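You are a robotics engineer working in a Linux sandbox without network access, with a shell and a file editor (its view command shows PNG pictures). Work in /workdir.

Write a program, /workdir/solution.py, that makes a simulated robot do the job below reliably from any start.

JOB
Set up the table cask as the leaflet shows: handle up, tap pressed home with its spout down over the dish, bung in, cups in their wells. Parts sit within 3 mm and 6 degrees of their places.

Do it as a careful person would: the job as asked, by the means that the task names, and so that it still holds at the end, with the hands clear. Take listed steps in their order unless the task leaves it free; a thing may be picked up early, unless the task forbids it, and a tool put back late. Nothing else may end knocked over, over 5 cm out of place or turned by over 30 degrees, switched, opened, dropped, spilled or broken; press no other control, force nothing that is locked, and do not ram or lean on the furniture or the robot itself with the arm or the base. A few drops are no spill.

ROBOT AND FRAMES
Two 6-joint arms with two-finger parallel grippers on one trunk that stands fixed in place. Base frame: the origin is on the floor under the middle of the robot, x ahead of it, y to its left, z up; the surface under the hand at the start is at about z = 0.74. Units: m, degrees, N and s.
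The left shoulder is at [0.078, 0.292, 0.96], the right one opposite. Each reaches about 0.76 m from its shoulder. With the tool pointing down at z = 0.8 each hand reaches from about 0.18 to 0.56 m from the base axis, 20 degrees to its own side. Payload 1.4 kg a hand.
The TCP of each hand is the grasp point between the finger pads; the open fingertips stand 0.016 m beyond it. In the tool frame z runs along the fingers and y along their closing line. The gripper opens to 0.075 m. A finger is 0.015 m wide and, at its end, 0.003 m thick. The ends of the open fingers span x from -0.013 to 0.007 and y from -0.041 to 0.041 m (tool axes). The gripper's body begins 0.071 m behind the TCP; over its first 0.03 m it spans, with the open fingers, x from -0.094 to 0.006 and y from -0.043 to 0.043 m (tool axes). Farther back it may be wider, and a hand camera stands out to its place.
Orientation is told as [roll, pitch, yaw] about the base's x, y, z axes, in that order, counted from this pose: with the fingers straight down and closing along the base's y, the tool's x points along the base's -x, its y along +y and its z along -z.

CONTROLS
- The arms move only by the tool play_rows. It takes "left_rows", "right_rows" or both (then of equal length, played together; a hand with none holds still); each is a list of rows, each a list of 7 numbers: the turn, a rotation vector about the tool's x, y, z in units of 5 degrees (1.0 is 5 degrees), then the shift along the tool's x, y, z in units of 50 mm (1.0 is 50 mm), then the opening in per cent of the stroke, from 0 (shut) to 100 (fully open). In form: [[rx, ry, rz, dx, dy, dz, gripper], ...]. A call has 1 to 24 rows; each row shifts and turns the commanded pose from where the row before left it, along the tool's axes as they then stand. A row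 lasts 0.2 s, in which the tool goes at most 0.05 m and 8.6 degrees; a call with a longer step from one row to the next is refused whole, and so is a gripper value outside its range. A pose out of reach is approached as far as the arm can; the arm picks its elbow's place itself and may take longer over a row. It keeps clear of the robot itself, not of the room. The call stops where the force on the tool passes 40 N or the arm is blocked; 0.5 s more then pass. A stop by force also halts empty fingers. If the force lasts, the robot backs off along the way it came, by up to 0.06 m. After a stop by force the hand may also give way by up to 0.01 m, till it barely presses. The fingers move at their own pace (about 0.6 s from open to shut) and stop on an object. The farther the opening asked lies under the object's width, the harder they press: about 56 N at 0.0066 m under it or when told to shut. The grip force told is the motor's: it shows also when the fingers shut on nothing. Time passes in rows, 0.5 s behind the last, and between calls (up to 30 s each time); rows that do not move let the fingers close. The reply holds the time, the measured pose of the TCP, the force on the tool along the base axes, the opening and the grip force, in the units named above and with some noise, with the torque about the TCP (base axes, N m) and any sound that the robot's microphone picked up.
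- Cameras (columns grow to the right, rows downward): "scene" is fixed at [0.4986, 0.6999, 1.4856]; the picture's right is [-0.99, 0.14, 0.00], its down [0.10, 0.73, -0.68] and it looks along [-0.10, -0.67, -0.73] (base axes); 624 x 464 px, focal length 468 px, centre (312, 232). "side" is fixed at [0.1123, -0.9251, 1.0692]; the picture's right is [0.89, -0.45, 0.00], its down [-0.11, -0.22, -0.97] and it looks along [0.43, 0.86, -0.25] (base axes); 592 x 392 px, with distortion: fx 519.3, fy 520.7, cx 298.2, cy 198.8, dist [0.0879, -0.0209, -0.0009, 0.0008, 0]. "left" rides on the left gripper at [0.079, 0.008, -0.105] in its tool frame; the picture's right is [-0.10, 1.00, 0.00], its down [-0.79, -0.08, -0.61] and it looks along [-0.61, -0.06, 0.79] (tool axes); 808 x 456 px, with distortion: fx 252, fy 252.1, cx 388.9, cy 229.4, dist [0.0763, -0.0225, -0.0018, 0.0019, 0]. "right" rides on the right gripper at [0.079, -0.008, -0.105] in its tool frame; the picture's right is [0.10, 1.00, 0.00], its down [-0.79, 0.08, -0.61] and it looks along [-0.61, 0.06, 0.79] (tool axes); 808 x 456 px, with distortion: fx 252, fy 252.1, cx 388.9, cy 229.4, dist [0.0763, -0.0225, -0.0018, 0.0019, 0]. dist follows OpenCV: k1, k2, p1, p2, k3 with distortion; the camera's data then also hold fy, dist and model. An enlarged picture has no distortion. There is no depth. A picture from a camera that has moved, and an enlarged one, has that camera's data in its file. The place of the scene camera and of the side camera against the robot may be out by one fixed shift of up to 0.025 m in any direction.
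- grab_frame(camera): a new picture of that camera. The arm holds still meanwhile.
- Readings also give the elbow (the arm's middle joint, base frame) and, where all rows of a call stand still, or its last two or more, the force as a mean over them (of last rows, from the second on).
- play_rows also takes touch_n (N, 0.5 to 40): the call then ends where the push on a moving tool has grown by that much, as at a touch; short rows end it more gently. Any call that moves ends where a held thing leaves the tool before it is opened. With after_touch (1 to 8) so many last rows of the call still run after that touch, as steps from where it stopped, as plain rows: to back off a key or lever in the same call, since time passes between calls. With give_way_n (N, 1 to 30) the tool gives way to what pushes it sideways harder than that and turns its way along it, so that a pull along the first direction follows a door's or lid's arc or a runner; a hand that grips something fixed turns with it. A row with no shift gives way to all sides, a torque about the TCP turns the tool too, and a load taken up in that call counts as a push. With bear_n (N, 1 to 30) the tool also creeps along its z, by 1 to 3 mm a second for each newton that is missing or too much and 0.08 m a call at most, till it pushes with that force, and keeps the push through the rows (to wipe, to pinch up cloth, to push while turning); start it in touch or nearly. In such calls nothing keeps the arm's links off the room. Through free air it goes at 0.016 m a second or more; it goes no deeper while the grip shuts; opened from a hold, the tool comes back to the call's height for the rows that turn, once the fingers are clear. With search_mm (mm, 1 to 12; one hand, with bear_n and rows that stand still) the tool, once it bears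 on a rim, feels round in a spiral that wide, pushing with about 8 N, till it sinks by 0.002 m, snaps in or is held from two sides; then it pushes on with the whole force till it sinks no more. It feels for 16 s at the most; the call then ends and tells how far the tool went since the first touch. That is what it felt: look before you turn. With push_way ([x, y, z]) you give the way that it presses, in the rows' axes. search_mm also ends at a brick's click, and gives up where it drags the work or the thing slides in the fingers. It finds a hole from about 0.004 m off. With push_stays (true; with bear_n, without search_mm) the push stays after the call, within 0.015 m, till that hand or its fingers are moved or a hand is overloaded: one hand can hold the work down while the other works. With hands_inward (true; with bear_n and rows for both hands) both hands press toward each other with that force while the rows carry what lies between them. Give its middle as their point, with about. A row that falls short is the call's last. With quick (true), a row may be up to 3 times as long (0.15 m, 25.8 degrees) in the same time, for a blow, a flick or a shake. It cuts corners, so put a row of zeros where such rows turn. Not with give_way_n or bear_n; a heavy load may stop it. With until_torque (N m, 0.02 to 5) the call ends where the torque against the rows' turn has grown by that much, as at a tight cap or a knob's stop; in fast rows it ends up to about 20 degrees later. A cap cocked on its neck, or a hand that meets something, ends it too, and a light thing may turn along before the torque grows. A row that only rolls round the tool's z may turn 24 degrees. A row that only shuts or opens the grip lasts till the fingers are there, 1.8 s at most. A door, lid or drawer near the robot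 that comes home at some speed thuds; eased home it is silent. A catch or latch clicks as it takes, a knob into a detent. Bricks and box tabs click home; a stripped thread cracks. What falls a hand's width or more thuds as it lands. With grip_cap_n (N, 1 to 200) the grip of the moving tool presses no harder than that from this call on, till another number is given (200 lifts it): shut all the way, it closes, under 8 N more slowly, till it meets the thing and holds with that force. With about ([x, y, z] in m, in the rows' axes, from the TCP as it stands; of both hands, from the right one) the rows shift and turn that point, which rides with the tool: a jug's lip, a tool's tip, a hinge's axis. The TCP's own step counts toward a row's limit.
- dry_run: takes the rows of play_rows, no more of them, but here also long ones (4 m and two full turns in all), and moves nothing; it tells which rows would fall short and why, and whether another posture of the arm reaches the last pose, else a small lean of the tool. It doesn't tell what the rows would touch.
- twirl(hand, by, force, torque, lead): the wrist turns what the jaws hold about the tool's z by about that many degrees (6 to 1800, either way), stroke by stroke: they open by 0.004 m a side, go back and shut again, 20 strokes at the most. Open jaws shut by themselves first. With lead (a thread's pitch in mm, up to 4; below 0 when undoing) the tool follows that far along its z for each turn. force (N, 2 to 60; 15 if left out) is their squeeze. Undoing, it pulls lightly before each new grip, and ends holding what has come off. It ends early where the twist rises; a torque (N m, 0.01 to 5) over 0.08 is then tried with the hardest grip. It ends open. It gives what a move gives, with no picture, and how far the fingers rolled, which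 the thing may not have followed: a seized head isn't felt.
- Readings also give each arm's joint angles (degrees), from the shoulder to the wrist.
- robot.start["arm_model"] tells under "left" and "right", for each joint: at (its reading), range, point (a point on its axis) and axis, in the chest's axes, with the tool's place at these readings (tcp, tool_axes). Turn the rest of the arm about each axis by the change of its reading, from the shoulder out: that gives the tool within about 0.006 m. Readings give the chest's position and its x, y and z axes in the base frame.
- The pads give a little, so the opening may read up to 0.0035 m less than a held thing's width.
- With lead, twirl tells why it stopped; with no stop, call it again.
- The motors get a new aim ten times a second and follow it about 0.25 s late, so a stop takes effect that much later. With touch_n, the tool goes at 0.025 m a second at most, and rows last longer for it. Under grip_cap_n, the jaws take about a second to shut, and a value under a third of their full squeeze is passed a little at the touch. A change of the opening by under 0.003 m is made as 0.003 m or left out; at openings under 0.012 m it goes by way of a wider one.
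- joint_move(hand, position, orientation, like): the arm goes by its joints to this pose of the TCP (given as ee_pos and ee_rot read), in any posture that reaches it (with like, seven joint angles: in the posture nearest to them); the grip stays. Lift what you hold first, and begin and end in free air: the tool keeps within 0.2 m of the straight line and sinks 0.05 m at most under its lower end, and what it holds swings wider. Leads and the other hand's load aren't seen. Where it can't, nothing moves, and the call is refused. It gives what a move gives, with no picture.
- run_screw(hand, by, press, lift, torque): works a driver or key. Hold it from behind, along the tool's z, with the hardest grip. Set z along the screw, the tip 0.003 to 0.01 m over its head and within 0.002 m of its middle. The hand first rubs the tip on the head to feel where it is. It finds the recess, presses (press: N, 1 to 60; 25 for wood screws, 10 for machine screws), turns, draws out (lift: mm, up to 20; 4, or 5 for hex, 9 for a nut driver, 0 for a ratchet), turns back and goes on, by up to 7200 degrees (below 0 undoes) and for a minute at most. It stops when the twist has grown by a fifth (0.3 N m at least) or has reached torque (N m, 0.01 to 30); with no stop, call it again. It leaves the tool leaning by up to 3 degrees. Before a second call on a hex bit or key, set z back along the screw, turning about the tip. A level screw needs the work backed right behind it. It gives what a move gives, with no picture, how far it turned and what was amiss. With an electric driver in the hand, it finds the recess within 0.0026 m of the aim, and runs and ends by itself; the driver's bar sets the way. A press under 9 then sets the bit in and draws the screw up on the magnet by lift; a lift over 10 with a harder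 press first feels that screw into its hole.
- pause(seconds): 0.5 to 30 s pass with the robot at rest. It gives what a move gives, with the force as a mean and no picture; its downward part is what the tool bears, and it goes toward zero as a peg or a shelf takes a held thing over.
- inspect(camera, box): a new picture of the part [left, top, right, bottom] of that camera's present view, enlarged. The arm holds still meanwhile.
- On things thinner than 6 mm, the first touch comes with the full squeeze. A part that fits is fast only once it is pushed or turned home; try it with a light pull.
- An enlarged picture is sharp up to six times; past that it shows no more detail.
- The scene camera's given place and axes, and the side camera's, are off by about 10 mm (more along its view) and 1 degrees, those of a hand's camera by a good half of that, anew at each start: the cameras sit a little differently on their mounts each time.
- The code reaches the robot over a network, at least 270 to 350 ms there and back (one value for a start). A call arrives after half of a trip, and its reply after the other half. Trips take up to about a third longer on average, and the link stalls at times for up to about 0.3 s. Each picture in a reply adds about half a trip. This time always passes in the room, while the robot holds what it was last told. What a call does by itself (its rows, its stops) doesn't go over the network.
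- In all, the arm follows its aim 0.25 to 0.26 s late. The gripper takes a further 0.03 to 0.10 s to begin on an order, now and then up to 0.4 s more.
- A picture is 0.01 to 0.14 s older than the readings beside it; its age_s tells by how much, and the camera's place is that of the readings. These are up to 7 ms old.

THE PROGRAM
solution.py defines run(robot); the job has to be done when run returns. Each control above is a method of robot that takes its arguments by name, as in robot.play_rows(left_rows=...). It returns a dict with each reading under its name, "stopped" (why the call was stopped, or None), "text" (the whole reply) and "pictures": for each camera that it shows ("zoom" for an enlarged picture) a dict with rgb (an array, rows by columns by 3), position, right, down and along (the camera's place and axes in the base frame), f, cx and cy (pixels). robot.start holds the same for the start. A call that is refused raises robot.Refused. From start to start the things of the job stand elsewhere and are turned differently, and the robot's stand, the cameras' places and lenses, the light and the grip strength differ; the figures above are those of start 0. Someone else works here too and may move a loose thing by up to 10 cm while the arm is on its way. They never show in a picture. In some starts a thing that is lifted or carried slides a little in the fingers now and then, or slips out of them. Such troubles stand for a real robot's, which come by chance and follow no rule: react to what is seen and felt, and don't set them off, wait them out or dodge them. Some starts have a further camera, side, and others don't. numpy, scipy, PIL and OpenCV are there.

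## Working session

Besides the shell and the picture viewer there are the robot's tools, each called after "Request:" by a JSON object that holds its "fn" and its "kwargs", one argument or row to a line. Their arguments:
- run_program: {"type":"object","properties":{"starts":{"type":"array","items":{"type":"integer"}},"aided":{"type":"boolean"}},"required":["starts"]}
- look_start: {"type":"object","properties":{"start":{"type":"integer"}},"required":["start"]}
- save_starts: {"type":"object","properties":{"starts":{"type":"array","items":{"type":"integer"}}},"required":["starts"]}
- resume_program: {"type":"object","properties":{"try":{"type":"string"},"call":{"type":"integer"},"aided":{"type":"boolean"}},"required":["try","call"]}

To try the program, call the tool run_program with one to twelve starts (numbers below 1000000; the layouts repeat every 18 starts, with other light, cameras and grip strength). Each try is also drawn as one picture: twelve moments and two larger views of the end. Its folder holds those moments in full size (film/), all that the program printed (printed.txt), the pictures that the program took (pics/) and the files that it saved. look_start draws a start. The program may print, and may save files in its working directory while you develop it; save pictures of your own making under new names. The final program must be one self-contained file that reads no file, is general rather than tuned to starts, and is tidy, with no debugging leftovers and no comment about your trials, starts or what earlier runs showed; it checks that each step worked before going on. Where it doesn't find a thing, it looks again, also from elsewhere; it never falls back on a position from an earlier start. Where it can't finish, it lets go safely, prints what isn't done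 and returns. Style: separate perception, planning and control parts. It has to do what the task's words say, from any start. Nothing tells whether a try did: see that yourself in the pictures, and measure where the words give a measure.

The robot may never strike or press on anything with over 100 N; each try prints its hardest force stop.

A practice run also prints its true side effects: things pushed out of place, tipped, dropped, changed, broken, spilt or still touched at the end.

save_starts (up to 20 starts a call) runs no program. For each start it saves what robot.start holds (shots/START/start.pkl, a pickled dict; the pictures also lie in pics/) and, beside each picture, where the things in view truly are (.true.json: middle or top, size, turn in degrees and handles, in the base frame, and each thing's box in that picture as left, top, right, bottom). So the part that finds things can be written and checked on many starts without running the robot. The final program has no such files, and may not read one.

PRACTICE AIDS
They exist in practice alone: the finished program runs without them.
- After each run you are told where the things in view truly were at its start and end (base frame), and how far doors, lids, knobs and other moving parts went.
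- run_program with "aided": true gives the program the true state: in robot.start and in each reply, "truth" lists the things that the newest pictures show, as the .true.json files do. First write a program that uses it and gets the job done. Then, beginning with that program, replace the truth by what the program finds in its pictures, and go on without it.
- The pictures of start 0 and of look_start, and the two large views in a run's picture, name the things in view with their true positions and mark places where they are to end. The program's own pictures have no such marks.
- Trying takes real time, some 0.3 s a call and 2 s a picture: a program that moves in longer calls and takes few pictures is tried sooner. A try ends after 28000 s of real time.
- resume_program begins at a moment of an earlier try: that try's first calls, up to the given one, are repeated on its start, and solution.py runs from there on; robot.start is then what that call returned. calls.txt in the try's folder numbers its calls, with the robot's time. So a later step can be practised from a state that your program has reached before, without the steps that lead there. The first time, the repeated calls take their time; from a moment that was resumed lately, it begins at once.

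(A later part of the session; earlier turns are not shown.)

```bash
cd /workdir && cat src/60_space.py src/62_grasps.py src/64_plan.py
```

```text
# ======================================================================================
# Planning: free space and routes through it
# ======================================================================================

FAR = 35 * MM
ARM_ROOM = 4 * MM
TRAVEL_ROOM = 30 * MM
TABLE_GRAZE = 2 * MM


def solid_gap(solids, poses, points, radii=0):
    """Least distance, up to FAR, of some solids from points or balls given in each of the poses."""
    gaps = np.full(len(poses), FAR)
    radii = np.broadcast_to(radii, len(points))
    middle = points.mean(0)
    centres = poses[:, :3, :3] @ middle + poses[:, :3, 3]
    reach = (norm(points - middle) + radii).max() + FAR
    for solid in solids:
        near = np.flatnonzero(solid.box_distance(centres) < reach)
        if len(near):
            moved = apply(poses[near].astype(np.float32), points.astype(np.float32))
            distance = solid.box_distance(moved) - radii
            close = distance < np.minimum(gaps[near], FAR)[:, None]
            distance[close] = solid.distance(moved[close]) - np.broadcast_to(radii, close.shape)[close]
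            gaps[near] = np.minimum(gaps[near], distance.min(1))
    return gaps


def hand_gap(gap, tools, openings):
    """Least distance of the fingers and the hand's body from what the function gap measures."""
    jaw = np.multiply.outer(openings, Y / 2)
    body = ARM_BALLS[6]
    return np.min([gap(tools, body[:, :3], body[:, 3] + ARM_ROOM)]
                  + [gap(tools @ shift(side * jaw), points) for side, points in FINGER_POINTS.items()], 0)


def body_gap(solids, T):
    """The function that measures distances from some solids at the pose T."""
    return lambda poses, *balls: solid_gap(solids, inverse(T) @ poses, *balls)


@functools.cache
def finger_solids(*openings):
    """Solids that cover the fingers at all of these openings, given in millimetres."""
    return [Solid([np.split(finger_mesh(opening * MM, part).triangles, 2)[side] for opening in openings])
            for part in (FINGER[1:4], FINGER[3:]) for side in (0, 1)]


class Space:
    """What one arm may run into: the table, the things, the trunk, itself and the other arm.

    other_q and jaws, if given, stand for the other arm's joint angles and for its openings.
    """

    def __init__(self, world, limb, without=(), other_q=None, jaws=None):
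        self.limb = limb
        other = world.other(limb)
        frames = other.frames(other_q)
        jaws = np.round(np.array(jaws or [other.opening]) / MM)
        self.gaps = [body_gap(finger_solids(*jaws), frames[6]), body_gap(TRUNK.solids, np.eye(4))]
        self.gaps += [body_gap(thing.kind.solids, thing.T) for thing in world.known()
                      if not any(map(thing.goes_with, (limb, *without)))]
        self.other = ball_centres(frames)

    def gap(self, poses, points, radii=0):
        heights = poses[:, 2, :3] @ points.T + poses[:, 2, 3:] - radii
        gaps = [heights.min(1) - TABLE_Z + TABLE_GRAZE] + [gap(poses, points, radii) for gap in self.gaps]
        gaps = np.min(gaps, 0)
        reach = (norm(points) + radii).max() + BALL_RADII + FAR
        near = norm(poses[:, None, :3, 3] - self.other) < reach
        for j in np.flatnonzero(near.any(0)):
            k = near[:, j]
            centres = np.einsum('nij,ni->nj', poses[k, :3, :3], self.other[j] - poses[k, :3, 3])
            apart = cdist(centres, points) - radii - BALL_RADII[j] - ARM_ROOM
            gaps[k] = np.minimum(gaps[k], apart.min(1))
        return gaps

    def clearance(self, q, openings, load=None):
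        """Least distance of the arm from anything, for a stack of joint angles.

        load are the points, in the tool's frame, of what the hand carries.
        """
        frames = self.limb.frames(q)
        gaps = [hand_gap(self.gap, frames[:, 6], openings)]
        for link in (2, 3, 4):
            balls = ARM_BALLS[link]
            gaps.append(self.gap(frames[:, link], balls[:, :3], balls[:, 3] + ARM_ROOM))
        centres = ball_centres(frames)
        hand, upper = BALL_LINKS == 6, BALL_LINKS < 3
        apart = norm(centres[:, hand, None] - centres[:, None, upper])
        gaps.append(4 * (apart - BALL_RADII[hand, None] - BALL_RADII[upper]).min((1, 2)))
        if load is not None:
            gaps.append(self.gap(frames[:, 6], load))
        return np.min(gaps, 0)


JOINT_REACH = np.array([0.5, 0.5, 0.4, 0.25, 0.2, 0.14])


def joint_distance(a, b):
    """About how far the hand's farthest point goes between two sets of joint angles."""
    return norm((a - b) * JOINT_REACH)


def route(space, start, goal, opening, load, rng):
    """Joint angles that lead from start to goal well clear of everything, or None."""
    ends = np.array([start, goal])
    end_gaps = space.clearance(ends, opening, load)

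    def free(q):
        near_ends = (end_gaps - 2 * MM + 0.12 * joint_distance(q[:, None], ends)).min(1)
        return space.clearance(q, opening, load) > np.minimum(near_ends, room)

    def open_between(a, b):
        return free(np.linspace(a, b, 3 + int(joint_distance(a, b) / (14 * MM)))[1:-1]).all()

    for count, noise, room in ((60, 0.5, TRAVEL_ROOM), (150, 1, 20 * MM), (400, 1.5, 12 * MM)):
        share = np.clip(rng.uniform(-0.5, 1.5, (count, 1)), 0, 1)
        tools = space.limb.frames(start + share * (goal - start))[:, 6]
        inward = unit(space.limb.root[:3, 3] - tools[:, :3, 3]) * [1, 1, 0]
        size = rng.uniform(0.1, 1, (count, 1))
        tools[:, :3, 3] += size * (0.2 * Z + inward * rng.uniform(0, 0.15, (count, 1)))
        q = space.limb.solve(tools) + size * noise * rng.normal(size=(count, 6)) * 15 * DEG
        q = q[space.limb.margin(q) > 0]
        nodes = np.r_[ends, q[free(q)]]
        lengths = joint_distance(nodes[:, None], nodes) + 0.03
        lengths *= 1 + noise * lengths
        checked = set()
        while len(checked) < 2 * count:
            before = dijkstra(lengths, indices=1, return_predecessors=True)[1]
            if before[0] < 0:
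                break
            chain = [0]
            while chain[-1] != 1:
                chain.append(before[chain[-1]])
            for a, b in zip(chain, chain[1:]):
                if (a, b) not in checked:
                    checked.add((a, b))
                    if not open_between(nodes[a], nodes[b]):
                        lengths[a, b] = lengths[b, a] = np.inf
                        break
            else:
                return nodes[chain]
    return None


# ======================================================================================
# Planning: grasps, and the moves that bring a thing to its seat
# ======================================================================================

JAW_ROOM = 8 * MM
BACK_OFF = 50 * MM
LIFT = 36 * MM


class Grasps:
    """Ways to hold a thing: poses of the tool in the thing's frame, widths of the jaws, costs,
    and the torques that they bear well."""

    def __init__(self, tools, widths, costs, holds):
        self.tools, self.widths = np.asarray(tools), np.asarray(widths)
        self.costs, self.holds = (np.broadcast_to(a, self.widths.shape) for a in (costs, holds))
        self.openings = np.minimum(self.widths + 2 * JAW_ROOM, STROKE)

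    def __add__(self, other):
        return Grasps(*(np.concatenate([a, b]) for a, b in zip(self.arrays(), other.arrays())))

    def __getitem__(self, index):
        return Grasps(*(a[index] for a in self.arrays()))

    def arrays(self):
        return self.tools, self.widths, self.costs, self.holds


def pinches(kind, point, across, widths, depth, best, cost, hold=0.2):
    """Grasps that close along across on a point, which lies depth beyond the TCP.

    All lengths are in millimetres. best is the direction that the fingers should rather point in.
    """
    tilts = np.arange(-180, 180, 10) * DEG
    pad = at(min(0, 0.45 * depth - 5), 0, depth)
    flips = spin(Z, np.array([0] if kind.round else [0, np.pi]))
    tools = (frame(best, across, np.array(point) * MM) @ spin(Y, tilts)[:, None] @ flips @ inverse(pad))
    tools = tools.reshape(-1, 4, 4)
    gap = body_gap(kind.solids, np.eye(4))
    found = np.full(len(tools), np.nan)
    for width in np.arange(widths[-1], widths[0] - 0.1, -1) * MM:
        found[hand_gap(gap, tools, width) > -0.6 * MM] = width
    costs = cost + 0.5 * np.repeat(tilts, len(flips)) ** 2
    grasps = Grasps(tools, found, costs, hold)[np.isfinite(found)]
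    return grasps[hand_gap(gap, grasps.tools, grasps.openings) > 1.6 * MM]


def about_z(degrees):
    return turn(Z * degrees * DEG) @ X


@functools.cache
def cask_holds():
    """Grasps by which a hand holds the seated cask against the tap."""
    rows = [((0, y, 32), turn(Y * a * DEG) @ X, [24], 11, -Y, (y - 56) / 3) for y in (57, 59) for a in range(0, 180, 15)]
    rows += [((0, 82, z), about_z(a), [15.6], 4, turn(Z * a * DEG) @ -Y, 5 + abs(a) / 30 + (z - 78) / 10)
             for z in (78, 86) for a in (-45, -30, -15, 0, 15, 30, 45)]
    return functools.reduce(Grasps.__add__, (pinches(CASK, *row) for row in rows))


@functools.cache
def grasps_of(kind):
    rows = {
        SADDLE: [((x, 0, z), Y, [12], depth, -Z, cost) for x, z, depth, cost in (
            (0, 33, 4, 0), (26, 41, 4, 0.3), (41, 58, 4, 0.8), (45, 65, 9, 1.5))]
        + [((x, 0, top - 2 - abs(a) / 10), turn(X * a * DEG) @ Y, [12, 14 + abs(a) / 10], 12, -Z,
            3 + abs(a) / 3 + x / 20) for x, top in ((0, 43.8), (48, 73.7)) for a in (-23, -16, -9, 9, 16, 23)],
        CASK: [((0, 82, z), about_z(a), [15.6], 4, turn(Z * a * DEG) @ -(Y + Z), abs(a) / 40 + (z - 80) / 40)
               for z in (82, 92, 102) for a in (-30, -15, 0, 15, 30)]
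        + [((0, -20, z), about_z(a), [24], 11, -Z, (z - 146) / 3, 0.05)
           for z in (146, 147.5, 149) for a in range(0, 180, 15)],
        TAP: [((0, 0, z), about_z(a), [18], depth, -Z, depth / 8)
              for z in (10, 13) for depth in (7, 9.5) for a in (30, 45, 60, 80, 100, 120, 135, 150)]
        + [((0, 0, 34), about_z(a), [18], depth, -Z, abs(a) / 30) for depth in (6, 9) for a in (-30, -15, 0, 15, 30)]
        + [((x, 19, 28), Z, [4.3], 11, -Y, 0.5) for x in (-8, 0, 8)],
        DISH: [((0, 0, 18), X, [48], 10, -Z, 0), ((0, 0, 11), X, [48], 7, -Z, 0.5)],
        CUP: [((0, 0, z), X, [40, 45], depth, -Z, cost) for z, depth, cost in ((40, 3, 0), (42, 8, 0.3))],
        BUNG: [((0, 0, z), X, [22], depth, -Z, cost) for z, depth, cost in ((20, 7, 0), (22, 10, 0.2))]
        + [((0, 0, 5), X, [12.5], 11, Z, 1)],
    }[kind]
    return functools.reduce(Grasps.__add__, (pinches(kind, *row) for row in rows))


class Stations:
    """For each grasp, the best way for one arm to take or leave a thing at the pose T.

    The thing comes and goes along up. The open hand comes and goes along ways. costs are infinite
    where there is no way. held is the grasp that the arm has already, which may come closer to things.
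    """

    def __init__(self, space, kind, T, grasps, up=Z, held=None, lift=LIFT):
        self.space, self.T = space, T
        count = len(grasps.costs)
        tools = ((T @ kind.same)[:, None] @ grasps.tools).reshape(-1, 4, 4)
        openings, widths = (np.tile(a, len(kind.same)) for a in (grasps.openings, grasps.widths))
        self.least = np.tile(np.where(np.arange(count) == held, -0.5 * MM, 1.2 * MM), len(kind.same))
        costs = self.rate(tools, openings, np.zeros(len(tools)))
        levers = norm((apply(T, kind.middle) - tools[:, :3, 3])[:, :2])
        for share in (1, 0.5):
            costs = self.rate(shift(up * lift * share) @ tools, widths, costs)
        ways = np.zeros((len(tools), 3))
        best = np.full(len(tools), np.inf)
        for rise in (0, 1, 9):
            way = unit(rise * Z - tools[:, :3, 2])
            tried = np.where(costs + 0.1 * rise ** 0.5 < best - 0.2, costs + 0.1 * rise ** 0.5, np.inf)
            for share in (1, 0.5, 0.2):
                tried = self.rate(shift(way * BACK_OFF * share) @ tools, openings, tried,
                                  body_gap(kind.solids, T))
            ways[tried < best], best = way[tried < best], np.minimum(tried, best)
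        best += (levers * kind.mass * norm(GRAVITY) / np.tile(grasps.holds, len(kind.same))) ** 2
        pick = best.reshape(-1, count).argmin(0) * count + np.arange(count)
        self.tools, self.ways, self.costs = tools[pick], ways[pick], best[pick]

    def rate(self, tools, openings, costs, own_gap=None):
        """The costs, raised to those of having the tool at these poses."""
        limb = self.space.limb
        costs = costs.copy()
        k = np.flatnonzero(np.isfinite(costs))
        q = limb.solve(tools[k])
        margins = limb.margin(q)
        costs[k[margins <= 0]] = np.inf
        k, q, margins = k[margins > 0], q[margins > 0], margins[margins > 0]
        if len(k):
            gaps = self.space.clearance(q, openings[k])
            if own_gap:
                gaps = np.minimum(gaps, hand_gap(own_gap, tools[k], openings[k]))
            strain = 10 / (1 + margins / (2 * DEG)) + 0.4 * np.sum(q[:, 3:] ** 2 * [0.3, 1, 0.3], 1)
            cramp = 8 * MM / np.maximum(gaps, 1.2 * MM)
            costs[k] = np.maximum(costs[k], np.where(gaps > self.least[k], strain + cramp, np.inf))
        return costs


class Stop:
    """A pose on a thing's way, with each arm's Stations for bringing it there and for taking it on."""

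    def __init__(self, T, bring, take, cost=0.0, in_air=False):
        self.T, self.bring, self.take, self.cost, self.in_air = T, bring, take, cost, in_air


class OneGrasp:
    """Stands for Stations where only the grasp k is of use."""

    def __init__(self, T, grasps, k, cost=0.0):
        self.tools, self.ways = T @ grasps.tools, np.zeros((len(grasps.costs), 3))
        self.costs = np.where(np.arange(len(grasps.costs)) == k, cost, np.inf)


class Move:
    """One carry: an arm takes a thing with the grasp k at one stop and leaves it at another."""

    def __init__(self, limb, grasps, k, source, target, final, cost):
        self.limb, self.final, self.in_air, self.cost = limb, final, target.in_air, cost
        self.width, self.opening = grasps.widths[k], grasps.openings[k]
        take, bring = source.take[limb], target.bring[limb]
        self.grasp, self.take_way = inverse(source.T) @ take.tools[k], take.ways[k]
        self.goal, self.leave_way = bring.tools[k] @ inverse(self.grasp), bring.ways[k]


class Planner:
    TABLE_COST = 4
    HANDOVER_COST = 8

    def __init__(self, world):
        self.world = world
        self.rng = np.random.default_rng(0)

    def park(self, limb):
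        """Joint angles that keep an arm out of the other's way."""
        return np.array([-limb.sign * 75, -15, 100, 80, 0, 0]) * DEG

    def space(self, limb, without=()):
        """An arm's space while the other one is parked."""
        return Space(self.world, limb, without, self.park(self.world.other(limb)))

    def stop(self, thing, T, grasps, up=Z, cost=0.0):
        held = len(grasps.costs) - 1
        stations = {limb: Stations(self.space(limb, [thing]), thing.kind, T, grasps, up,
                                   held if limb is thing.limb else None)
                    for limb in self.world.limbs}
        return Stop(T, stations, stations, cost)

    def hold(self, limb, tap):
        """The Move by which an arm takes hold of the seated cask, well away from the tap's place."""
        cask, grasps = self.world.one(CASK), cask_holds()
        stations = Stations(self.space(limb, [cask, tap]), CASK, cask.T, grasps, lift=0)
        k = np.flatnonzero(np.isfinite(stations.costs))
        if not len(k):
            return None
        balls = ball_centres(limb.frames(limb.solve(stations.tools[k])))
        room = (norm(balls - apply(cask.T @ TAP_SEAT, [0, 0.03, 0.12])) - BALL_RADII).min(1)
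        costs = stations.costs[k] + grasps.costs[k] + 60 * np.maximum(0.16 - room, 0)
        stop = Stop(cask.T, {limb: stations}, {limb: stations})
        return Move(limb, grasps, k[costs.argmin()], stop, stop, True, costs.min())

    def pressed_stop(self, tap, T, grasps, up):
        """The stop where one arm has the tap by its barrel while the other holds the cask."""
        stations = {}
        for limb in self.world.limbs:
            hold = self.hold(self.world.other(limb), tap)
            if hold:
                space = Space(self.world, limb, [tap], hold.limb.solve(hold.goal @ hold.grasp), [hold.width])
                stations[limb] = Stations(space, TAP, T, grasps, up, len(grasps.costs) - 1 if limb is tap.limb else None)
                stations[limb].costs += np.where(grasps.widths > 14 * MM, hold.cost, np.inf)
        return Stop(T, stations, stations)

    def handover(self, thing, grasps, k, giver, q):
        """The stop where the giver, at the joint angles q, holds a thing out with the grasp k."""
        tool = giver.frames(q)[6]
        T = tool @ inverse(grasps.tools[k])
        taker = self.world.other(giver)
        space = Space(self.world, taker, [thing], q, [grasps.widths[k], grasps.openings[k]])
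        return Stop(T, {giver: OneGrasp(T, grasps, k)},
                    {taker: Stations(space, thing.kind, T, grasps, tool[:3, 2])}, self.HANDOVER_COST, True)

    def table_stops(self, thing, goal, grasps):
        """Stops on free parts of the table, the handier ones first."""
        kind = thing.kind
        spots = np.c_[self.rng.uniform((0.28, -0.5), (0.62, 0.5), (600, 2)), np.full(600, TABLE_Z + 0.02)]
        room = np.full(len(spots), 0.12)
        for other in self.world.known():
            if other is not thing:
                local = apply(inverse(other.T), spots)
                room = np.min([room] + [solid.distance(local) for solid in other.kind.solids], 0)
        detour = norm(spots - thing.middle) + norm(spots - goal[:3, 3])
        order = np.argsort(detour - 5 * room + self.rng.uniform(0, 0.3, len(spots)))
        for spot in spots[order[room[order] > 0.6 * kind.radius + 15 * MM]]:
            rest = min(kind.stands, key=lambda rest: angle_between(rest[2, :3], thing.T[2, :3]))
            T = (shift(*spot[:2], TABLE_Z) @ spin(Z, self.rng.uniform(0, 2 * np.pi))
                 @ shift(-apply(rest, kind.middle) * [1, 1, 0]) @ rest)
            yield self.stop(thing, T, grasps, cost=self.TABLE_COST)

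    def air_stops(self, thing, grasps, stops):
        """Handovers from grasps that can be had at one of the stops to grasps that suit the goal."""
        givers = [(limb, take.costs + grasps.costs) for stop in stops if stop is not stops[1]
                  for limb, take in stop.take.items() if np.isfinite(take.costs).any()]
        while givers and thing.kind is not CASK:
            giver, costs = givers[int(len(givers) * self.rng.uniform() ** 3)]
            taker = self.world.other(giver)
            wanted = stops[1].bring[taker].costs if taker in stops[1].bring else np.zeros(len(costs))
            k, j = (np.argmin(c + self.rng.uniform(0, 5, len(c)))
                    for c in (costs, np.where(np.isfinite(wanted), wanted, 99) + grasps.costs))
            tools = pose(Rotation.random(300, self.rng).as_matrix(),
                         self.rng.uniform((0.3, -0.08, 0.92), (0.5, 0.08, 1.1), (300, 3)))
            q = giver.solve(tools)
            met = tools @ inverse(grasps.tools[k]) @ grasps.tools[j]
            ease = np.minimum(giver.margin(q), taker.margin(taker.solve(met)))
            q = q[np.argmax(ease)]
            if ease.max() > 8 * DEG and self.space(giver, [thing]).clearance(q[None], STROKE)[0] >= FAR:
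                yield self.handover(thing, grasps, k, giver, q)
            else:
                yield Stop(None, {}, {})

    def next_move(self, thing, goal, up=Z, source_up=Z, direct=False):
        """The first carry of the cheapest chain that brings a thing to the pose goal, or None."""
        grasps, holder = grasps_of(thing.kind), thing.limb
        if holder:
            k = len(grasps.costs)
            grasps = grasps + Grasps([inverse(thing.place.value)], [holder.opening + 2 * MM], 0, 0.2)
            first = self.handover(thing, grasps, k, holder, holder.q)
            first.take[holder] = first.bring[holder]
        else:
            first = self.stop(thing, thing.T, grasps, source_up)
        stops = [first, (self.pressed_stop if thing.kind is TAP else self.stop)(thing, goal, grasps, up)]

        def carries(a, b):
            return {limb: a.take[limb].costs + b.bring[limb].costs + grasps.costs + b.cost + 0.1
                    for limb in a.take if limb in b.bring}

        if not all(any(np.isfinite(s.costs).any() for s in stop.take.values()) for stop in stops):
            return None
        on_table = self.table_stops(thing, goal, grasps)
        known = {}
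        for batch in range(12):
            for a, b in itertools.product(stops, stops):
                if (a, b) not in known:
                    known[a, b] = min((c.min() for c in carries(a, b).values()), default=np.inf)
            lengths = np.array([[known[a, b] for b in stops] for a in stops])
            total, after = dijkstra(lengths.T, indices=1, return_predecessors=True)
            if direct or total[0] < 8 + 5 * batch:
                break
            stops += itertools.islice(on_table, 12)
            stops += itertools.islice(self.air_stops(thing, grasps, stops), 20 * (batch > 0))
        if after[0] < 0:
            return None
        target = stops[after[0]]
        limb, costs = min(carries(first, target).items(), key=lambda item: item[1].min())
        return Move(limb, grasps, costs.argmin(), first, target, target is stops[1], total[0])
```

```bash
cd /workdir && cat src/70_arm.py src/74_hands.py
```

```text
# ======================================================================================
# Control: moving a soft arm along true joint angles
# ======================================================================================

FRICTION = np.array([0.35, 0.5, 0.7, 0.8, 0.55, 0.55]) * DEG
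FRICTION_PER_LOAD = np.array([0, 0.08, 0, 0, 0, 0]) * DEG
ROCKING = np.array([0.95, 2.4, -1.9, 1.7, 1.3, 1.2]) * DEG
SCATTER = np.array([0.1, 0.17, 0.2, 0.13, 0.06, 0.08]) * DEG
EXTRA_DELAY = np.array([0, 0, 0, 0.1, 0.1, 0.1])
ROW_TIME = 0.2
FAST, SLOW = 0.16, 0.04
EVERY_JOINT = np.ones(6, bool)
NO_FORCE = np.zeros(3)


class Trouble(Exception):
    """Something did not go as planned; the step can be tried again."""


class Arm:
    """Commands for one arm. droop is how far its joints would hang off their aims without friction."""

    def __init__(self, robot, world, limb):
        self.robot, self.world, self.limb = robot, world, limb
        self.droop = np.array([0, 0.2, 0.15, 0, 0, 0]) * DEG
        self.friction = FRICTION.copy()
        self.grip = 100.0
        self.reply = robot.start

    def note(self, reply):
        self.reply = reply
        for limb in self.world.limbs:
            limb.note(reply)

    def told_tool(self, aims):
        return self.limb.root @ link_frames(aims)[..., 6, :, :]

    def take_over(self):
        """Gives the arm its present place as an absolute aim, from which the rows then count."""
        self.limb.aim = self.limb.reading
        tool = self.told_tool(self.limb.aim)
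        angles = Rotation.from_matrix(tool[:3, :3] * [-1, 1, -1]).as_euler('xyz', degrees=True)
        self.note(self.robot.joint_move(hand=self.limb.name, position=tool[:3, 3].tolist(),
                                        orientation=angles.tolist()))

    def rows(self, aims):
        """The rows that lead from the present aim through these."""
        tools = self.told_tool(np.r_[[self.limb.aim], aims])
        moves = pose_twist(inverse(tools[:-1]) @ tools[1:])
        return np.c_[moves[:, 3:] / (5 * DEG), moves[:, :3] / (50 * MM), np.full(len(moves), self.grip)]

    def play(self, aims, partner=None, partner_aims=None, **options):
        """Leads the motors through these aims, a row each. Raises Trouble if the arm is stopped.

        The other arm, if given as partner, goes through aims of its own in the same rows.
        """
        arms = [self, partner] if partner else [self]
        paths = np.clip([aims, partner_aims] if partner else [aims], JOINT_LOW - 2 * DEG, JOINT_HIGH + 2 * DEG)
        steps = [np.array([arm.limb.aim for arm in arms])]
        for step in np.swapaxes(paths, 0, 1):
            move = pose_twist(inverse(self.told_tool(steps[-1])) @ self.told_tool(step))
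            parts = 1 + int(max(norm(move[:, :3]).max() / (47 * MM), norm(move[:, 3:]).max() / (8.1 * DEG)))
            steps += list(np.linspace(steps[-1], step, parts + 1)[1:])
        for first in range(1, len(steps), 24):
            part = dict(zip(arms, np.swapaxes(steps[first:first + 24], 0, 1)))
            rows = {arm.limb.name + '_rows': arm.rows(part[arm]).tolist() for arm in arms}
            reply = self.robot.play_rows(**rows, **options)
            for arm in arms:
                arm.limb.aim = arm.limb.read(reply) if reply['stopped'] else part[arm][-1]
            self.note(reply)
            if reply['stopped']:
                raise Trouble(reply['stopped'])

    def rest(self, seconds=0.6):
        self.note(self.robot.pause(seconds=seconds))

    def jaws(self, opening, force=200):
        self.grip = float(np.clip(100 * opening / STROKE, 0, 100))
        self.play([self.limb.aim] * 3, grip_cap_n=force)

    def aims(self, q, ways=0, force=NO_FORCE, point=np.zeros(3)):
        """Aims that bring the joints to the true angles q, each moving the way given by ways.

        With force, the point of the hand (in the tool's frame) also presses with it.
        """
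        limb = self.limb
        frames = link_frames(q)

        def torques_of(force, point):
            return joint_torques(frames, frames[..., 6, :3, :3] @ point + frames[..., 6, :3, 3], force)

        weight = own_weight(frames)
        load = np.zeros(6)
        if limb.held:
            load = torques_of(limb.held.kind.mass * GRAVITY, apply(limb.held.place.value, limb.held.kind.middle))
        lead = (ways * (self.friction + FRICTION_PER_LOAD * abs(weight + load)) - self.droop
                + (torques_of(force, point) - load) / STIFFNESS)
        return q - limb.error(weight - STIFFNESS * lead) + lead

    def follow(self, path, speed=FAST):
        """Goes from where the arm is through the true joint angles of path."""
        path = np.r_[[self.limb.q], path]
        lengths = np.maximum(joint_distance(path[1:], path[:-1]),
                             norm(np.diff(path[:, 3:], axis=0)) * 0.27)
        total = np.r_[0, np.cumsum(lengths)]
        if total[-1] < 0.2 * MM:
            return
        count = 1 + int(total[-1] / (speed * ROW_TIME))
        paces = np.r_[0.5, np.ones(count), 0.6, 0.3] if speed > SLOW else np.ones(count)
        marks = np.r_[0, np.cumsum(paces)] / paces.sum() * total[-1]
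        q = np.stack([np.interp(marks, total, column) for column in path.T], -1)
        steps = np.diff(q, axis=0)
        ways, way = [], np.zeros(6)
        for step in steps:
            way = np.clip(way + step / (0.12 * DEG), -1, 1)
            ways.append(way)
        ahead = np.r_[steps[1:], np.zeros((1, 6))] * EXTRA_DELAY / ROW_TIME
        aims = self.aims(q[1:], np.array(ways)) + ahead
        self.play(np.r_[aims, aims[-1:], aims[-1:]])
        if speed == SLOW:
            beyond = np.clip(self.limb.q - q[-1], -0.6 * DEG, 0.6 * DEG) * (abs(q[-1] - q[0]) > 1.2 * DEG)
            self.droop += 0.25 * beyond
            self.friction -= 0.25 * beyond * way

    def angles_for(self, tools):
        q = self.limb.solve(tools)
        if np.any(self.limb.margin(q) < -1 * DEG):
            raise Trouble('out of reach')
        return q

    def glide(self, tool, speed=SLOW):
        """Goes the straight way to a pose of the tool."""
        start = self.limb.T
        move = pose_twist(inverse(start) @ tool)
        shares = np.linspace(0, 1, 3 + int(norm(move[:3]) / (10 * MM)))[1:, None]
        self.follow(self.angles_for(start @ pose(turn(shares * move[3:]), shares * move[:3])), speed)

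    def relax(self):
        """Stays in place with no push left in the motors."""
        self.play([self.aims(self.limb.q)] * 2)

    def rock(self, q, joints=EVERY_JOINT):
        """Rocks some joints about q with a dying swing, which friction can't stop far from q."""
        limb = self.limb
        middle = self.aims(np.where(joints, q, limb.q))
        swing = np.repeat(np.r_[np.linspace(1, 0.37, 10) * (-1) ** np.arange(10), 0], 2)
        self.play(middle + swing[:, None] * ROCKING * joints)
        self.droop += 0.5 * np.clip(limb.q - q, -0.6 * DEG, 0.6 * DEG) * joints

    def levers(self, point):
        """How a point of the hand and the hand's turn change with each joint."""
        frames = self.limb.frames()
        return jacobian(frames, apply(frames[6], point))

    def settle(self, tool, tolerance):
        """Rocks those joints into place that keep the tool from this pose."""
        for _ in range(3):
            q = self.angles_for(tool)
            if norm(tool[:3, 3] - self.limb.T[:3, 3]) > tolerance:
                off = abs(q - self.limb.q) * norm(self.levers(np.zeros(3))[:3].T)
                self.rock(q, off > min(0.4 * tolerance, 0.9 * off.max()))

    def lead_joint(self, point, way):
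        """The joint that, turning alone, takes a point of the hand most nearly along way."""
        levers = self.levers(point)[:3].T
        return int(np.argmax(abs(unit(levers) @ way) * (norm(levers) > 0.1) - [0, 0, 0, 0.1, 0.1, 1]))

    def line_up(self, tool, point, way, gap, tolerance, tries=10):
        """Stands gap short of a pose, so that one joint alone can take a point of the hand there.

        Gives how far the point would miss its place.
        """
        limb = self.limb
        lead = self.lead_joint(point, way)
        others = np.arange(6) != lead
        for attempt in range(tries + 1):
            J = self.levers(point)
            drive = J[:, lead] / (J[:3, lead] @ way)
            miss = np.r_[apply(tool, point) - apply(limb.T, point),
                         turn_vector(tool[:3, :3] @ limb.T[:3, :3].T)]
            ahead = miss[:3] @ way
            miss -= drive * ahead
            J = J - np.outer(drive, way @ J[:3])
            placed = 0.6 * gap < ahead < 2 * gap and norm(miss[3:]) < 1.3 * DEG
            if placed and norm(miss[:3]) < tolerance or attempt == tries:
                return norm(miss[:3])
            if not placed or norm(miss[:3]) > 5 * MM:
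                q = self.angles_for(tool)
                q[lead] -= gap / (self.levers(point)[:3, lead] @ way)
                self.rock(q, others if 0.6 * gap < ahead < 2 * gap else EVERY_JOINT)
                continue
            options = []
            for count in (1, 2, 3):
                for joints in map(list, itertools.combinations(np.flatnonzero(others), count)):
                    scale = np.r_[np.ones(3), np.full(3, tolerance / (1.5 * DEG))]
                    A, b = J[:, joints] * scale[:, None], miss * scale
                    step = np.linalg.lstsq(A, b, rcond=None)[0]
                    options.append((np.sum((A @ step - b) ** 2) + np.sum((A * SCATTER[joints]) ** 2), joints, step))
            _, joints, step = min(options, key=lambda option: option[0])
            q = limb.q
            q[joints] += step
            self.rock(q, np.isin(np.arange(6), joints))

    def advance(self, point, way, distance):
        """Takes a point of the hand along way by turning one joint, while friction holds the rest."""
        limb = self.limb
        lead = self.lead_joint(point, way)
        step = np.eye(6)[lead] * distance / (self.levers(point)[:3, lead] @ way)
        shares = np.r_[np.linspace(0, 1, 3 + int(distance / (5 * MM))), 1, 1]
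        goal = limb.q + step
        self.play(self.aims(limb.q + shares[:, None] * step, np.sign(step)))
        for _ in range(3):
            if (goal - limb.q)[lead] / step[lead] * distance > 2 * MM:
                self.play([limb.aim + np.sign(step) * 0.3 * DEG] * 2)

    def press(self, tool, point, force, shake=0.6):
        """Goes to a pose while a point of the hand presses with a force; shaking overcomes friction."""
        start, q = self.limb.q, self.angles_for(tool)
        shares = np.minimum(np.arange(1, 21) / 10, 1)[:, None]
        swing = np.resize([1, 1, -1, -1], (2, 21))[:, :20]
        swing = np.stack([np.roll(swing[0], k) for k in (1, 0, 0, 0, 1, 1)], 1)
        aims = self.aims(start + shares * (q - start), 0, shares * force, point)
        self.play(np.r_[aims + shake * swing * ROCKING, aims[-1:]])


# ======================================================================================
# Control: taking, carrying and leaving things
# ======================================================================================

GRIP_FORCES = {CUP: 30, DISH: 30}


class Hands:
    def __init__(self, robot, world, eyes, planner):
        self.world, self.eyes, self.planner = world, eyes, planner
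        self.arms = {limb: Arm(robot, world, limb) for limb in world.limbs}

    def travel(self, limb, q):
        load = [apply(inverse(limb.T) @ thing.T, thing.kind.points)
                for thing in self.world.known() if thing.goes_with(limb)]
        path = None
        if limb.margin(q) > -1 * DEG:
            path = route(Space(self.world, limb), limb.q, q, limb.opening,
                         np.concatenate(load) if load else None, self.planner.rng)
        if path is None:
            raise Trouble('no way there')
        self.arms[limb].follow(path[1:])

    def park(self, limb):
        q = self.planner.park(limb)
        if joint_distance(limb.q, q) > 30 * MM:
            self.travel(limb, q)

    def see(self, thing, **options):
        if self.eyes.look(thing, **options) == 0:
            raise Trouble(f'the {thing.kind.name} is not where it was')

    def grasp(self, thing, move):
        """Shuts the jaws on a thing."""
        limb = move.limb
        arm = self.arms[limb]

        def tool(back):
            return shift(move.take_way * back) @ thing.T @ move.grasp

        arm.jaws(move.opening)
        self.travel(limb, limb.solve(tool(BACK_OFF)))
        self.see(thing)
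        arm.glide(tool(0.4 * BACK_OFF))
        self.see(thing, cameras=[self.world.hand_cameras[limb]])
        arm.glide(tool(0))
        arm.settle(tool(0), 2 * MM)
        arm.jaws(0, GRIP_FORCES.get(thing.kind, 200))
        arm.rest()
        if abs(limb.opening + 1 * MM - move.width) > 4 * MM:
            raise Trouble(f'the jaws missed the {thing.kind.name}')

    def pick(self, thing, move, up):
        limb, giver = move.limb, thing.limb
        if not giver:
            self.park(self.world.other(limb))
        self.grasp(thing, move)
        if giver:
            up = giver.T[:3, 2]
            self.arms[giver].jaws(giver.opening + 2 * JAW_ROOM + 2 * MM)
        thing.set_on(limb)
        thing.loosen(1.5, 3)
        self.arms[limb].glide(shift(up * LIFT) @ limb.T)
        if giver:
            self.park(giver)
        self.see(thing)

    def release(self, limb, way, base=None):
        arm, thing = self.arms[limb], limb.held
        opening = limb.opening + 2 * JAW_ROOM + 2 * MM
        if thing:
            thing.set_on(limb if base is None else base)
            thing.loosen(1, 2)
            thing.set_on(base)
        arm.jaws(opening)
        arm.glide(shift(way * BACK_OFF) @ limb.T)

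    def put_down(self, thing, move):
        limb = thing.limb
        arm = self.arms[limb]

        def tool(height):
            return shift(Z * height) @ move.goal @ inverse(thing.place.value)

        self.travel(limb, limb.solve(tool(0 if move.in_air else LIFT)))
        self.see(thing)
        if not move.in_air:
            arm.glide(tool(-3 * MM), 0.8 * SLOW)
            arm.relax()
            self.release(limb, move.leave_way)
```

```bash
cd /workdir && cat dev/aid.py dev/x0.py dev/x1.py dev/load.py dev/plantest.py build.py
```

```text
NAMES={'cask plinth':PLINTH,'cask saddle':SADDLE,'table cask':CASK,'wooden bung':BUNG,'drip dish':DISH,'tasting cup':CUP,'brass tap':TAP,'tap block':BLOCK,'saddle rack':RACK}
np.set_printoptions(precision=3,suppress=True,linewidth=170)
def truth_poses(t):
    k=NAMES[t['name']]; c=np.array(t['centre']); T=shift(c[0],c[1],TABLE_Z)@spin(Z,t['yaw']*DEG)
    if k is SADDLE: return [shift(0,0,0.017)@T]
    if k is CASK: return [T@shift(0,-0.019,0)]
    if k is BUNG and t['tilt']>135: return [T@BUNG.rests[1]]
    if k is BUNG and t['tilt']>45 or k is TAP:
        return [shift(c[0],c[1],TABLE_Z)@spin(Z,a*DEG)@shift(-apply(r,k.middle)*[1,1,0])@r for a in range(0,360,15) for r in (k.rests[:2] if k is TAP else k.rests[2:])]
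    return [T]
def aid_world(world,truth,choose=None):
    used=set()
    for t in truth:
        if t['name'] not in NAMES: continue
        k=NAMES[t['name']]; thing=[x for x in world.all(k) if x not in used][0]; used.add(thing)
        G=truth_poses(t); thing.put(G[0] if len(G)==1 else choose(thing,G,t),(1,1,0.3),(0.2,0.2,1))
    if not world.one(RACK).known:
        a,b=[s.T for s in world.all(SADDLE)]; T=a.copy(); T[:3,3]=(a[:3,3]+b[:3,3])/2; T[2,3]=TABLE_Z; world.one(RACK).put(T,(1,1,.3),(.2,.2,1))
    p=world.one(PLINTH).T[:3,3]
    world.one(LEAFLET).put(shift(0.72,p[1],TABLE_Z),5,1)
def load_start(n):
    import pickle,json,glob
    st=pickle.load(open(f'/workdir/shots/{n}/start.pkl','rb')); truth={}
    for f in glob.glob(f'/workdir/shots/{n}/pics/*.true.json'):
        for t in json.load(open(f))['things']: truth[(t['name'],tuple(t['centre']))]=t
    return st,list(truth.values())
import pickle,time
from PIL import Image
class Rig:
    def __init__(s,robot):
        s.robot=robot; s.w=w=World(robot.start); s.eyes=Eyes(robot,w); s.P=Planner(w); s.H=Hands(robot,w,s.eyes,s.P); s.n=0
        s.truth=None
        def choose(thing,G,t):
            thing.put(G[0],1,1); cam=w.fixed_cameras[0]; s.eyes.look(w.one(PLINTH),cameras=w.fixed_cameras)
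            best=None
            for cam in w.fixed_cameras:
                if s.eyes.in_sight(cam,thing)<0.5: continue
                pic=s.eyes.zoom(cam,thing.middle+CUBE*0.04); C=inverse(cam.T)
                for g in G:
                    f=fit_mesh(thing.kind.mesh,pic,C@g,thing.own_cov(g,3,(2,2,6)),None,s.eyes.rng)
                    if f and (best is None or f.merit>best[0]): best=(f.merit,f.match,g)
            print('chose',best and best[:2]); return best[2] if best else G[0]
        aid_world(w,robot.start['truth'],choose)
        for th in w.all(TAP): th.loosen(2,(2,2,6))
        old=s.eyes.track
        def track(thing,shots,upsets):
            T=thing.T; m=old(thing,shots,upsets); main=len(upsets)>2
            if m is not None and m<0.8 or main and (m is None or s.loud): print(f'   [{s.n}]',thing.kind.name,'main' if main else 'mark',m and round(m,2),[c.name for c,_ in shots],s.tw(T,thing.T))
            if main:
                for c,p in shots:
                    if s.draw or m is not None and m<0.7: s.save(c,p)
                    s.n+=1
            return m
        s.eyes.track=track; s.draw=False; s.loud=False
    def save(s,camera,picture):
        im=np.ascontiguousarray(picture.rgb.copy()); scr=s.w.screens(camera); C=inverse(camera.T)
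        for th in s.w.known():
            o=Outline(th.kind.mesh,C@th.T,picture,scr(th),300)
            if len(o)==0: continue
            off,st=edge_peaks(picture,o,3); good=(st*np.exp(-0.5*off**2)).max(1)>0.15
            for u,g in zip(o.pixels,good): cv2.circle(im,tuple(np.round(u*16).astype(int)),12,(0,255,0) if g else (255,0,255),-1,cv2.LINE_AA,4)
        Image.fromarray(im).save(f'v{s.n:03d}.jpg',quality=88)
    def begin(s):
        w=s.w
        for limb in w.limbs:
            print('mount',limb.name,s.eyes.find_mount(limb)); s.H.arms[limb].take_over()
        s.eyes.look(w.one(PLINTH))
        for limb in w.limbs: s.H.park(limb)
        for th in w.known():
            if th.kind is not LEAFLET: s.eyes.look(th,cameras=w.fixed_cameras[:1])
    def tw(s,A,B):
        "B against A, room axes, mm and deg"
        return np.r_[(B[:3,3]-A[:3,3])/MM,turn_vector(B[:3,:3]@A[:3,:3].T)/DEG].round(1)
def run(robot):
    R=Rig(robot); w,H,P=R.w,R.H,R.P; R.begin(); pl=w.one(PLINTH); cask=w.one(CASK)
    far=lambda T:-norm(T[:2,3])
    def fetch(th,base,seat,up,raise_=0):
        goal=lambda: shift(up()*raise_)@base.T@seat
        for _ in range(8):
            m=P.next_move(th,goal(),up())
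            if m is None: print(th.kind.name,'NO PLAN'); return None
            print(th.kind.name,m.limb.name,'final' if m.final else 'air' if m.in_air else 'table',round(m.cost,1),m.width,'at',(m.grasp[:3,3]/MM).round(),m.grasp[:3,2].round(2))
            if th.limb is not m.limb:
                H.pick(th,m,Z); print('  width',m.limb.opening,'in hand vs plan',R.tw(m.grasp,inverse(th.place.value)),'F',H.arms[m.limb].reply[m.limb.name+'_contact_force'])
                if m.final: continue
            elif m.final: m.goal=shift(-up()*raise_)@m.goal; return m
            H.put_down(th,m); H.see(th)
    def insert(th,base,seat,depth,tipz,up=lambda:Z,raise_=0,force=5,tol=0.5*MM,release=True):
        m=fetch(th,base,seat,up,raise_)
        if m is None: return
        limb=m.limb; arm=H.arms[limb]; local=inverse(base.T)@m.goal
        tool=lambda h: shift(up()*h)@base.T@local@inverse(th.place.value)
        tip=lambda: apply(th.place.value,tipz)
        height=lambda: (th.T[:3,3]-(base.T@local)[:3,3])@up()
        err=lambda tag: print('  ',R.n,tag,R.tw(base.T@local,th.T),'sd',(np.sqrt(np.diag(R.eyes.doubt(th,base)))/MM).round(2))
        spot=apply(base.T@seat,tipz)
        H.travel(limb,limb.solve(tool(LIFT))); H.see(th,spot=spot)
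        arm.glide(tool(depth+0.009))
        for attempt in range(3):
            for k in range(6):
                t0=arm.reply['t']; miss=arm.line_up(tool(depth),tip(),-up(),0.009,tol); n=(arm.reply['t']-t0)/5.2
                H.see(th,spot=spot); after=arm.line_up(tool(depth),tip(),-up(),0.009,tol,0)
                print(f'   line_up {n:.0f} rocks, miss {miss/MM:.2f} seen {after/MM:.2f}')
                if after<1.3*tol: break
            arm.advance(tip(),-up(),height()-max(depth-0.004,0)); err('advanced')
            arm.press(tool(0),tip(),-force*up()); arm.relax(); th.loosen(0.3,1); base.loosen(0.5,0.3); R.eyes.look(th); err('pressed')
            if height()<max(depth-0.003,0.002): break
            arm.glide(tool(depth+0.009))
        if release: H.release(limb,m.leave_way,base); R.eyes.look(th); err('released')
        return m,tool,tip,err
    for th,seat in zip(sorted(w.all(SADDLE),key=lambda t:-far(t.T)),sorted(SADDLE_SEATS,key=lambda s:far(pl.T@s))):
        insert(th,pl,seat,0.009,[0,0,-0.01],raise_=0.002)
    insert(cask,pl,CASK_SEAT,0.0,[0,0,0.07],force=3,tol=0.8*MM)
    R.draw=True
    tap=w.one(TAP); up=lambda:cask.T[:3,2]
    m=fetch(tap,cask,TAP_SEAT,up); limb=m.limb; arm=H.arms[limb]
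    hold=P.hold(w.other(limb),tap); print('hold',hold.cost,hold.width,hold.grasp[:3,3]/MM,hold.grasp[:3,2],hold.grasp[:3,1])
    H.park(limb); H.grasp(cask,hold); B=H.arms[hold.limb]; cask.loosen(1,1); H.see(cask)
    p=apply(hold.grasp,[-0.002,0,0.009]); lever=(p[1]+0.02)/(0.112-p[2]); qB=hold.limb.q
    def held(F):
        D=min(3+F*lever,26); return B.aims(qB,0,-D*Z+up()*min(F,D/lever),np.array([0,0,0.009]))
    tool=lambda h: shift(up()*h)@cask.T@TAP_SEAT@inverse(tap.place.value)
    tip=lambda: apply(tap.place.value,[0,0,-0.011])
    def err(tag): print('  ',R.n,tag,'tap',(pose_twist(inverse(cask.T@TAP_SEAT)@tap.T)/np.repeat([MM,DEG],3)).round(1),'cask',(pose_twist(inverse(pl.T@CASK_SEAT)@cask.T)/np.repeat([MM,DEG],3)).round(1),'saddles',[round(turn_vector((inverse(pl.T)@x.T)[:3,:3]@(np.eye(3) if (inverse(pl.T)@x.T)[0,0]>0 else np.diag([-1,-1,1])))[0]/DEG,1) for x in w.all(SADDLE)],'F',arm.reply[limb.name+'_contact_force'],arm.reply[hold.limb.name+'_contact_force'],[l for l in arm.reply['text'].split('\n') if 'ound' in l])
    B.play([held(0)]*2)
    spot=(cask.T@TAP_SEAT)[:3,3]
    H.travel(limb,limb.solve(tool(LIFT))); H.see(tap,spot=spot); arm.glide(tool(0.018))
    for k in range(6):
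        miss=arm.line_up(tool(0.01),tip(),-up(),0.008,0.5*MM); H.see(tap,spot=spot); after=arm.line_up(tool(0.01),tip(),-up(),0.008,0.5*MM,0)
        print(f'   line_up miss {miss/MM:.2f} seen {after/MM:.2f}',arm.lead_joint(tip(),-up()))
        if after<0.65*MM: break
    arm.advance(tip(),-up(),(inverse(cask.T@TAP_SEAT)@tap.T)[2,3]-0.009); cask.loosen(0.5,0.5); H.see(tap,spot=spot); err('advanced')
    for F in np.arange(2,31,2):
        h=(inverse(cask.T@TAP_SEAT)@tap.T)[2,3]
        q=arm.angles_for(tool(max(h-0.001,0))); mid=arm.aims(q,0,-F*up(),tip()); sw=np.array([0,0,1,1,-1,-1,1,1,-1,-1,0,0])[:,None]
        arm.play(mid+0.5*sw*ROCKING,B,[held(F)]*len(sw)); cask.loosen(0.5,0.5); tap.loosen(0.3,0.5); H.see(tap,spot=spot); err(F)
        if (inverse(cask.T@TAP_SEAT)@tap.T)[2,3]<0.0005 or norm((inverse(pl.T@CASK_SEAT)@cask.T)[:3,3])>0.012: break
    arm.play(np.linspace(limb.aim,arm.aims(limb.q),8),B,np.linspace(hold.limb.aim,held(0),8)); cask.loosen(0.5,0.5); H.see(tap,spot=spot); err('relaxed')
    H.release(limb,m.leave_way,cask); H.park(limb); B.relax(); H.release(hold.limb,hold.leave_way); H.park(hold.limb); cask.loosen(1,1); R.eyes.look(cask); R.eyes.look(tap); err('end')
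import glob,sys,pickle,json,os
def load(pattern='/workdir/src/*.py',upto=99,extra=()):
    ns={}
    for f in sorted(glob.glob(pattern)):
        if int(os.path.basename(f)[:2])<=upto: exec(compile(open(f).read(),f,'exec'),ns)
    for f in extra: exec(compile(open(f).read(),f,'exec'),ns)
    ns['np'].set_printoptions(precision=3,suppress=True,linewidth=170)
    return ns
import sys,time; sys.path.insert(0,'/workdir/dev')
from load import *
globals().update(load(extra=['/workdir/dev/aid.py']))
rng=np.random.default_rng(1)
def setq(l,q): l.torques=own_weight(link_frames(q)); l.aim=l.reading=q-l.error(l.torques)
for n in map(int,sys.argv[1:]):
    st,tr=load_start(n); w=World(st); aid_world(w,tr,lambda th,G,t:G[rng.integers(len(G))]); P=Planner(w); pl=w.one(PLINTH).T
    print('== start',n,'plinth',pl[:2,3],round(yaw_of(pl)/DEG))
    far=lambda T:-norm(T[:2,3])
    def do(thing,goal,up=Z):
        s=''; t=time.time()
        for i in range(4):
            m=P.next_move(thing,goal,up)
            if m is None:
                s+=' NONE'; g=grasps_of(thing.kind)
                for T,u in ((thing.T,Z),(goal,up)):
                    for l in w.limbs:
                        S=Stations(P.space(l,[thing]),thing.kind,T,g,u); tools=((T@thing.kind.same)[:,None]@g.tools).reshape(-1,4,4); q=l.solve(tools); ok=l.margin(q)>0
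                        op=np.tile(g.openings,len(thing.kind.same)); cl=S.space.clearance(q[ok],op[ok]) if ok.any() else np.zeros(1)
                        s+=f' [{l.name[0]} reach {ok.sum()} free {(cl>0.0012).sum()} best {cl.max()*1e3:.1f} ok {np.isfinite(S.costs).sum()}]'
                s+=f' at {thing.T[:3,3]}'
                break
            a=thing.T@m.grasp; b=m.goal@m.grasp
            s+=f" | {m.limb.name[0]} c{m.cost:.1f} w{m.width*1e3:.0f} tilt {angle_between(a[:3,2],-Z)/DEG:.0f}>{angle_between(b[:3,2],-Z)/DEG:.0f} mar {m.limb.margin(m.limb.solve(a))/DEG:.0f},{m.limb.margin(m.limb.solve(b))/DEG:.0f}"
            if m.final: break
            s+=f" @{m.goal[:2,3].round(2)}"
            thing.put(m.goal,1,1)
            for l in w.limbs: setq(l,P.park(l))
            if m.in_air:
                l=m.limb; q=l.solve(m.goal@m.grasp); setq(l,q); l.opening=m.width-0.002; thing.set_on(l); s+='AIR'
        thing.put(goal,1,1); print(f'  {thing.kind.name:7}',s,f'({time.time()-t:.1f}s)')
    for th,seat in zip(sorted(w.all(SADDLE),key=lambda t:-far(t.T)),sorted([pl@s for s in SADDLE_SEATS],key=far)): do(th,shift(0,0,.002)@seat)
    do(w.one(DISH),shift(0,0,.003)@pl@DISH_SEAT); do(w.one(CASK),pl@CASK_SEAT); c=pl@CASK_SEAT
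    do(w.one(TAP),c@TAP_SEAT,c[:3,2]); do(w.one(BUNG),c@BUNG_SEAT)
    left=w.all(CUP)
    for seat in sorted([pl@s for s in CUP_SEATS],key=far):
        th=min(left,key=lambda t:norm(t.T[:3,3]-seat[:3,3])); left.remove(th); do(th,seat)
"""python build.py [extra files...]: writes solution.py from src/ and the extras."""
import glob,sys
parts=[open(f).read().strip('\n') for f in sorted(glob.glob('/workdir/src/*.py'))+sys.argv[1:]]
open('/workdir/solution.py','w').write('\n\n\n'.join(parts)+'\n')
```

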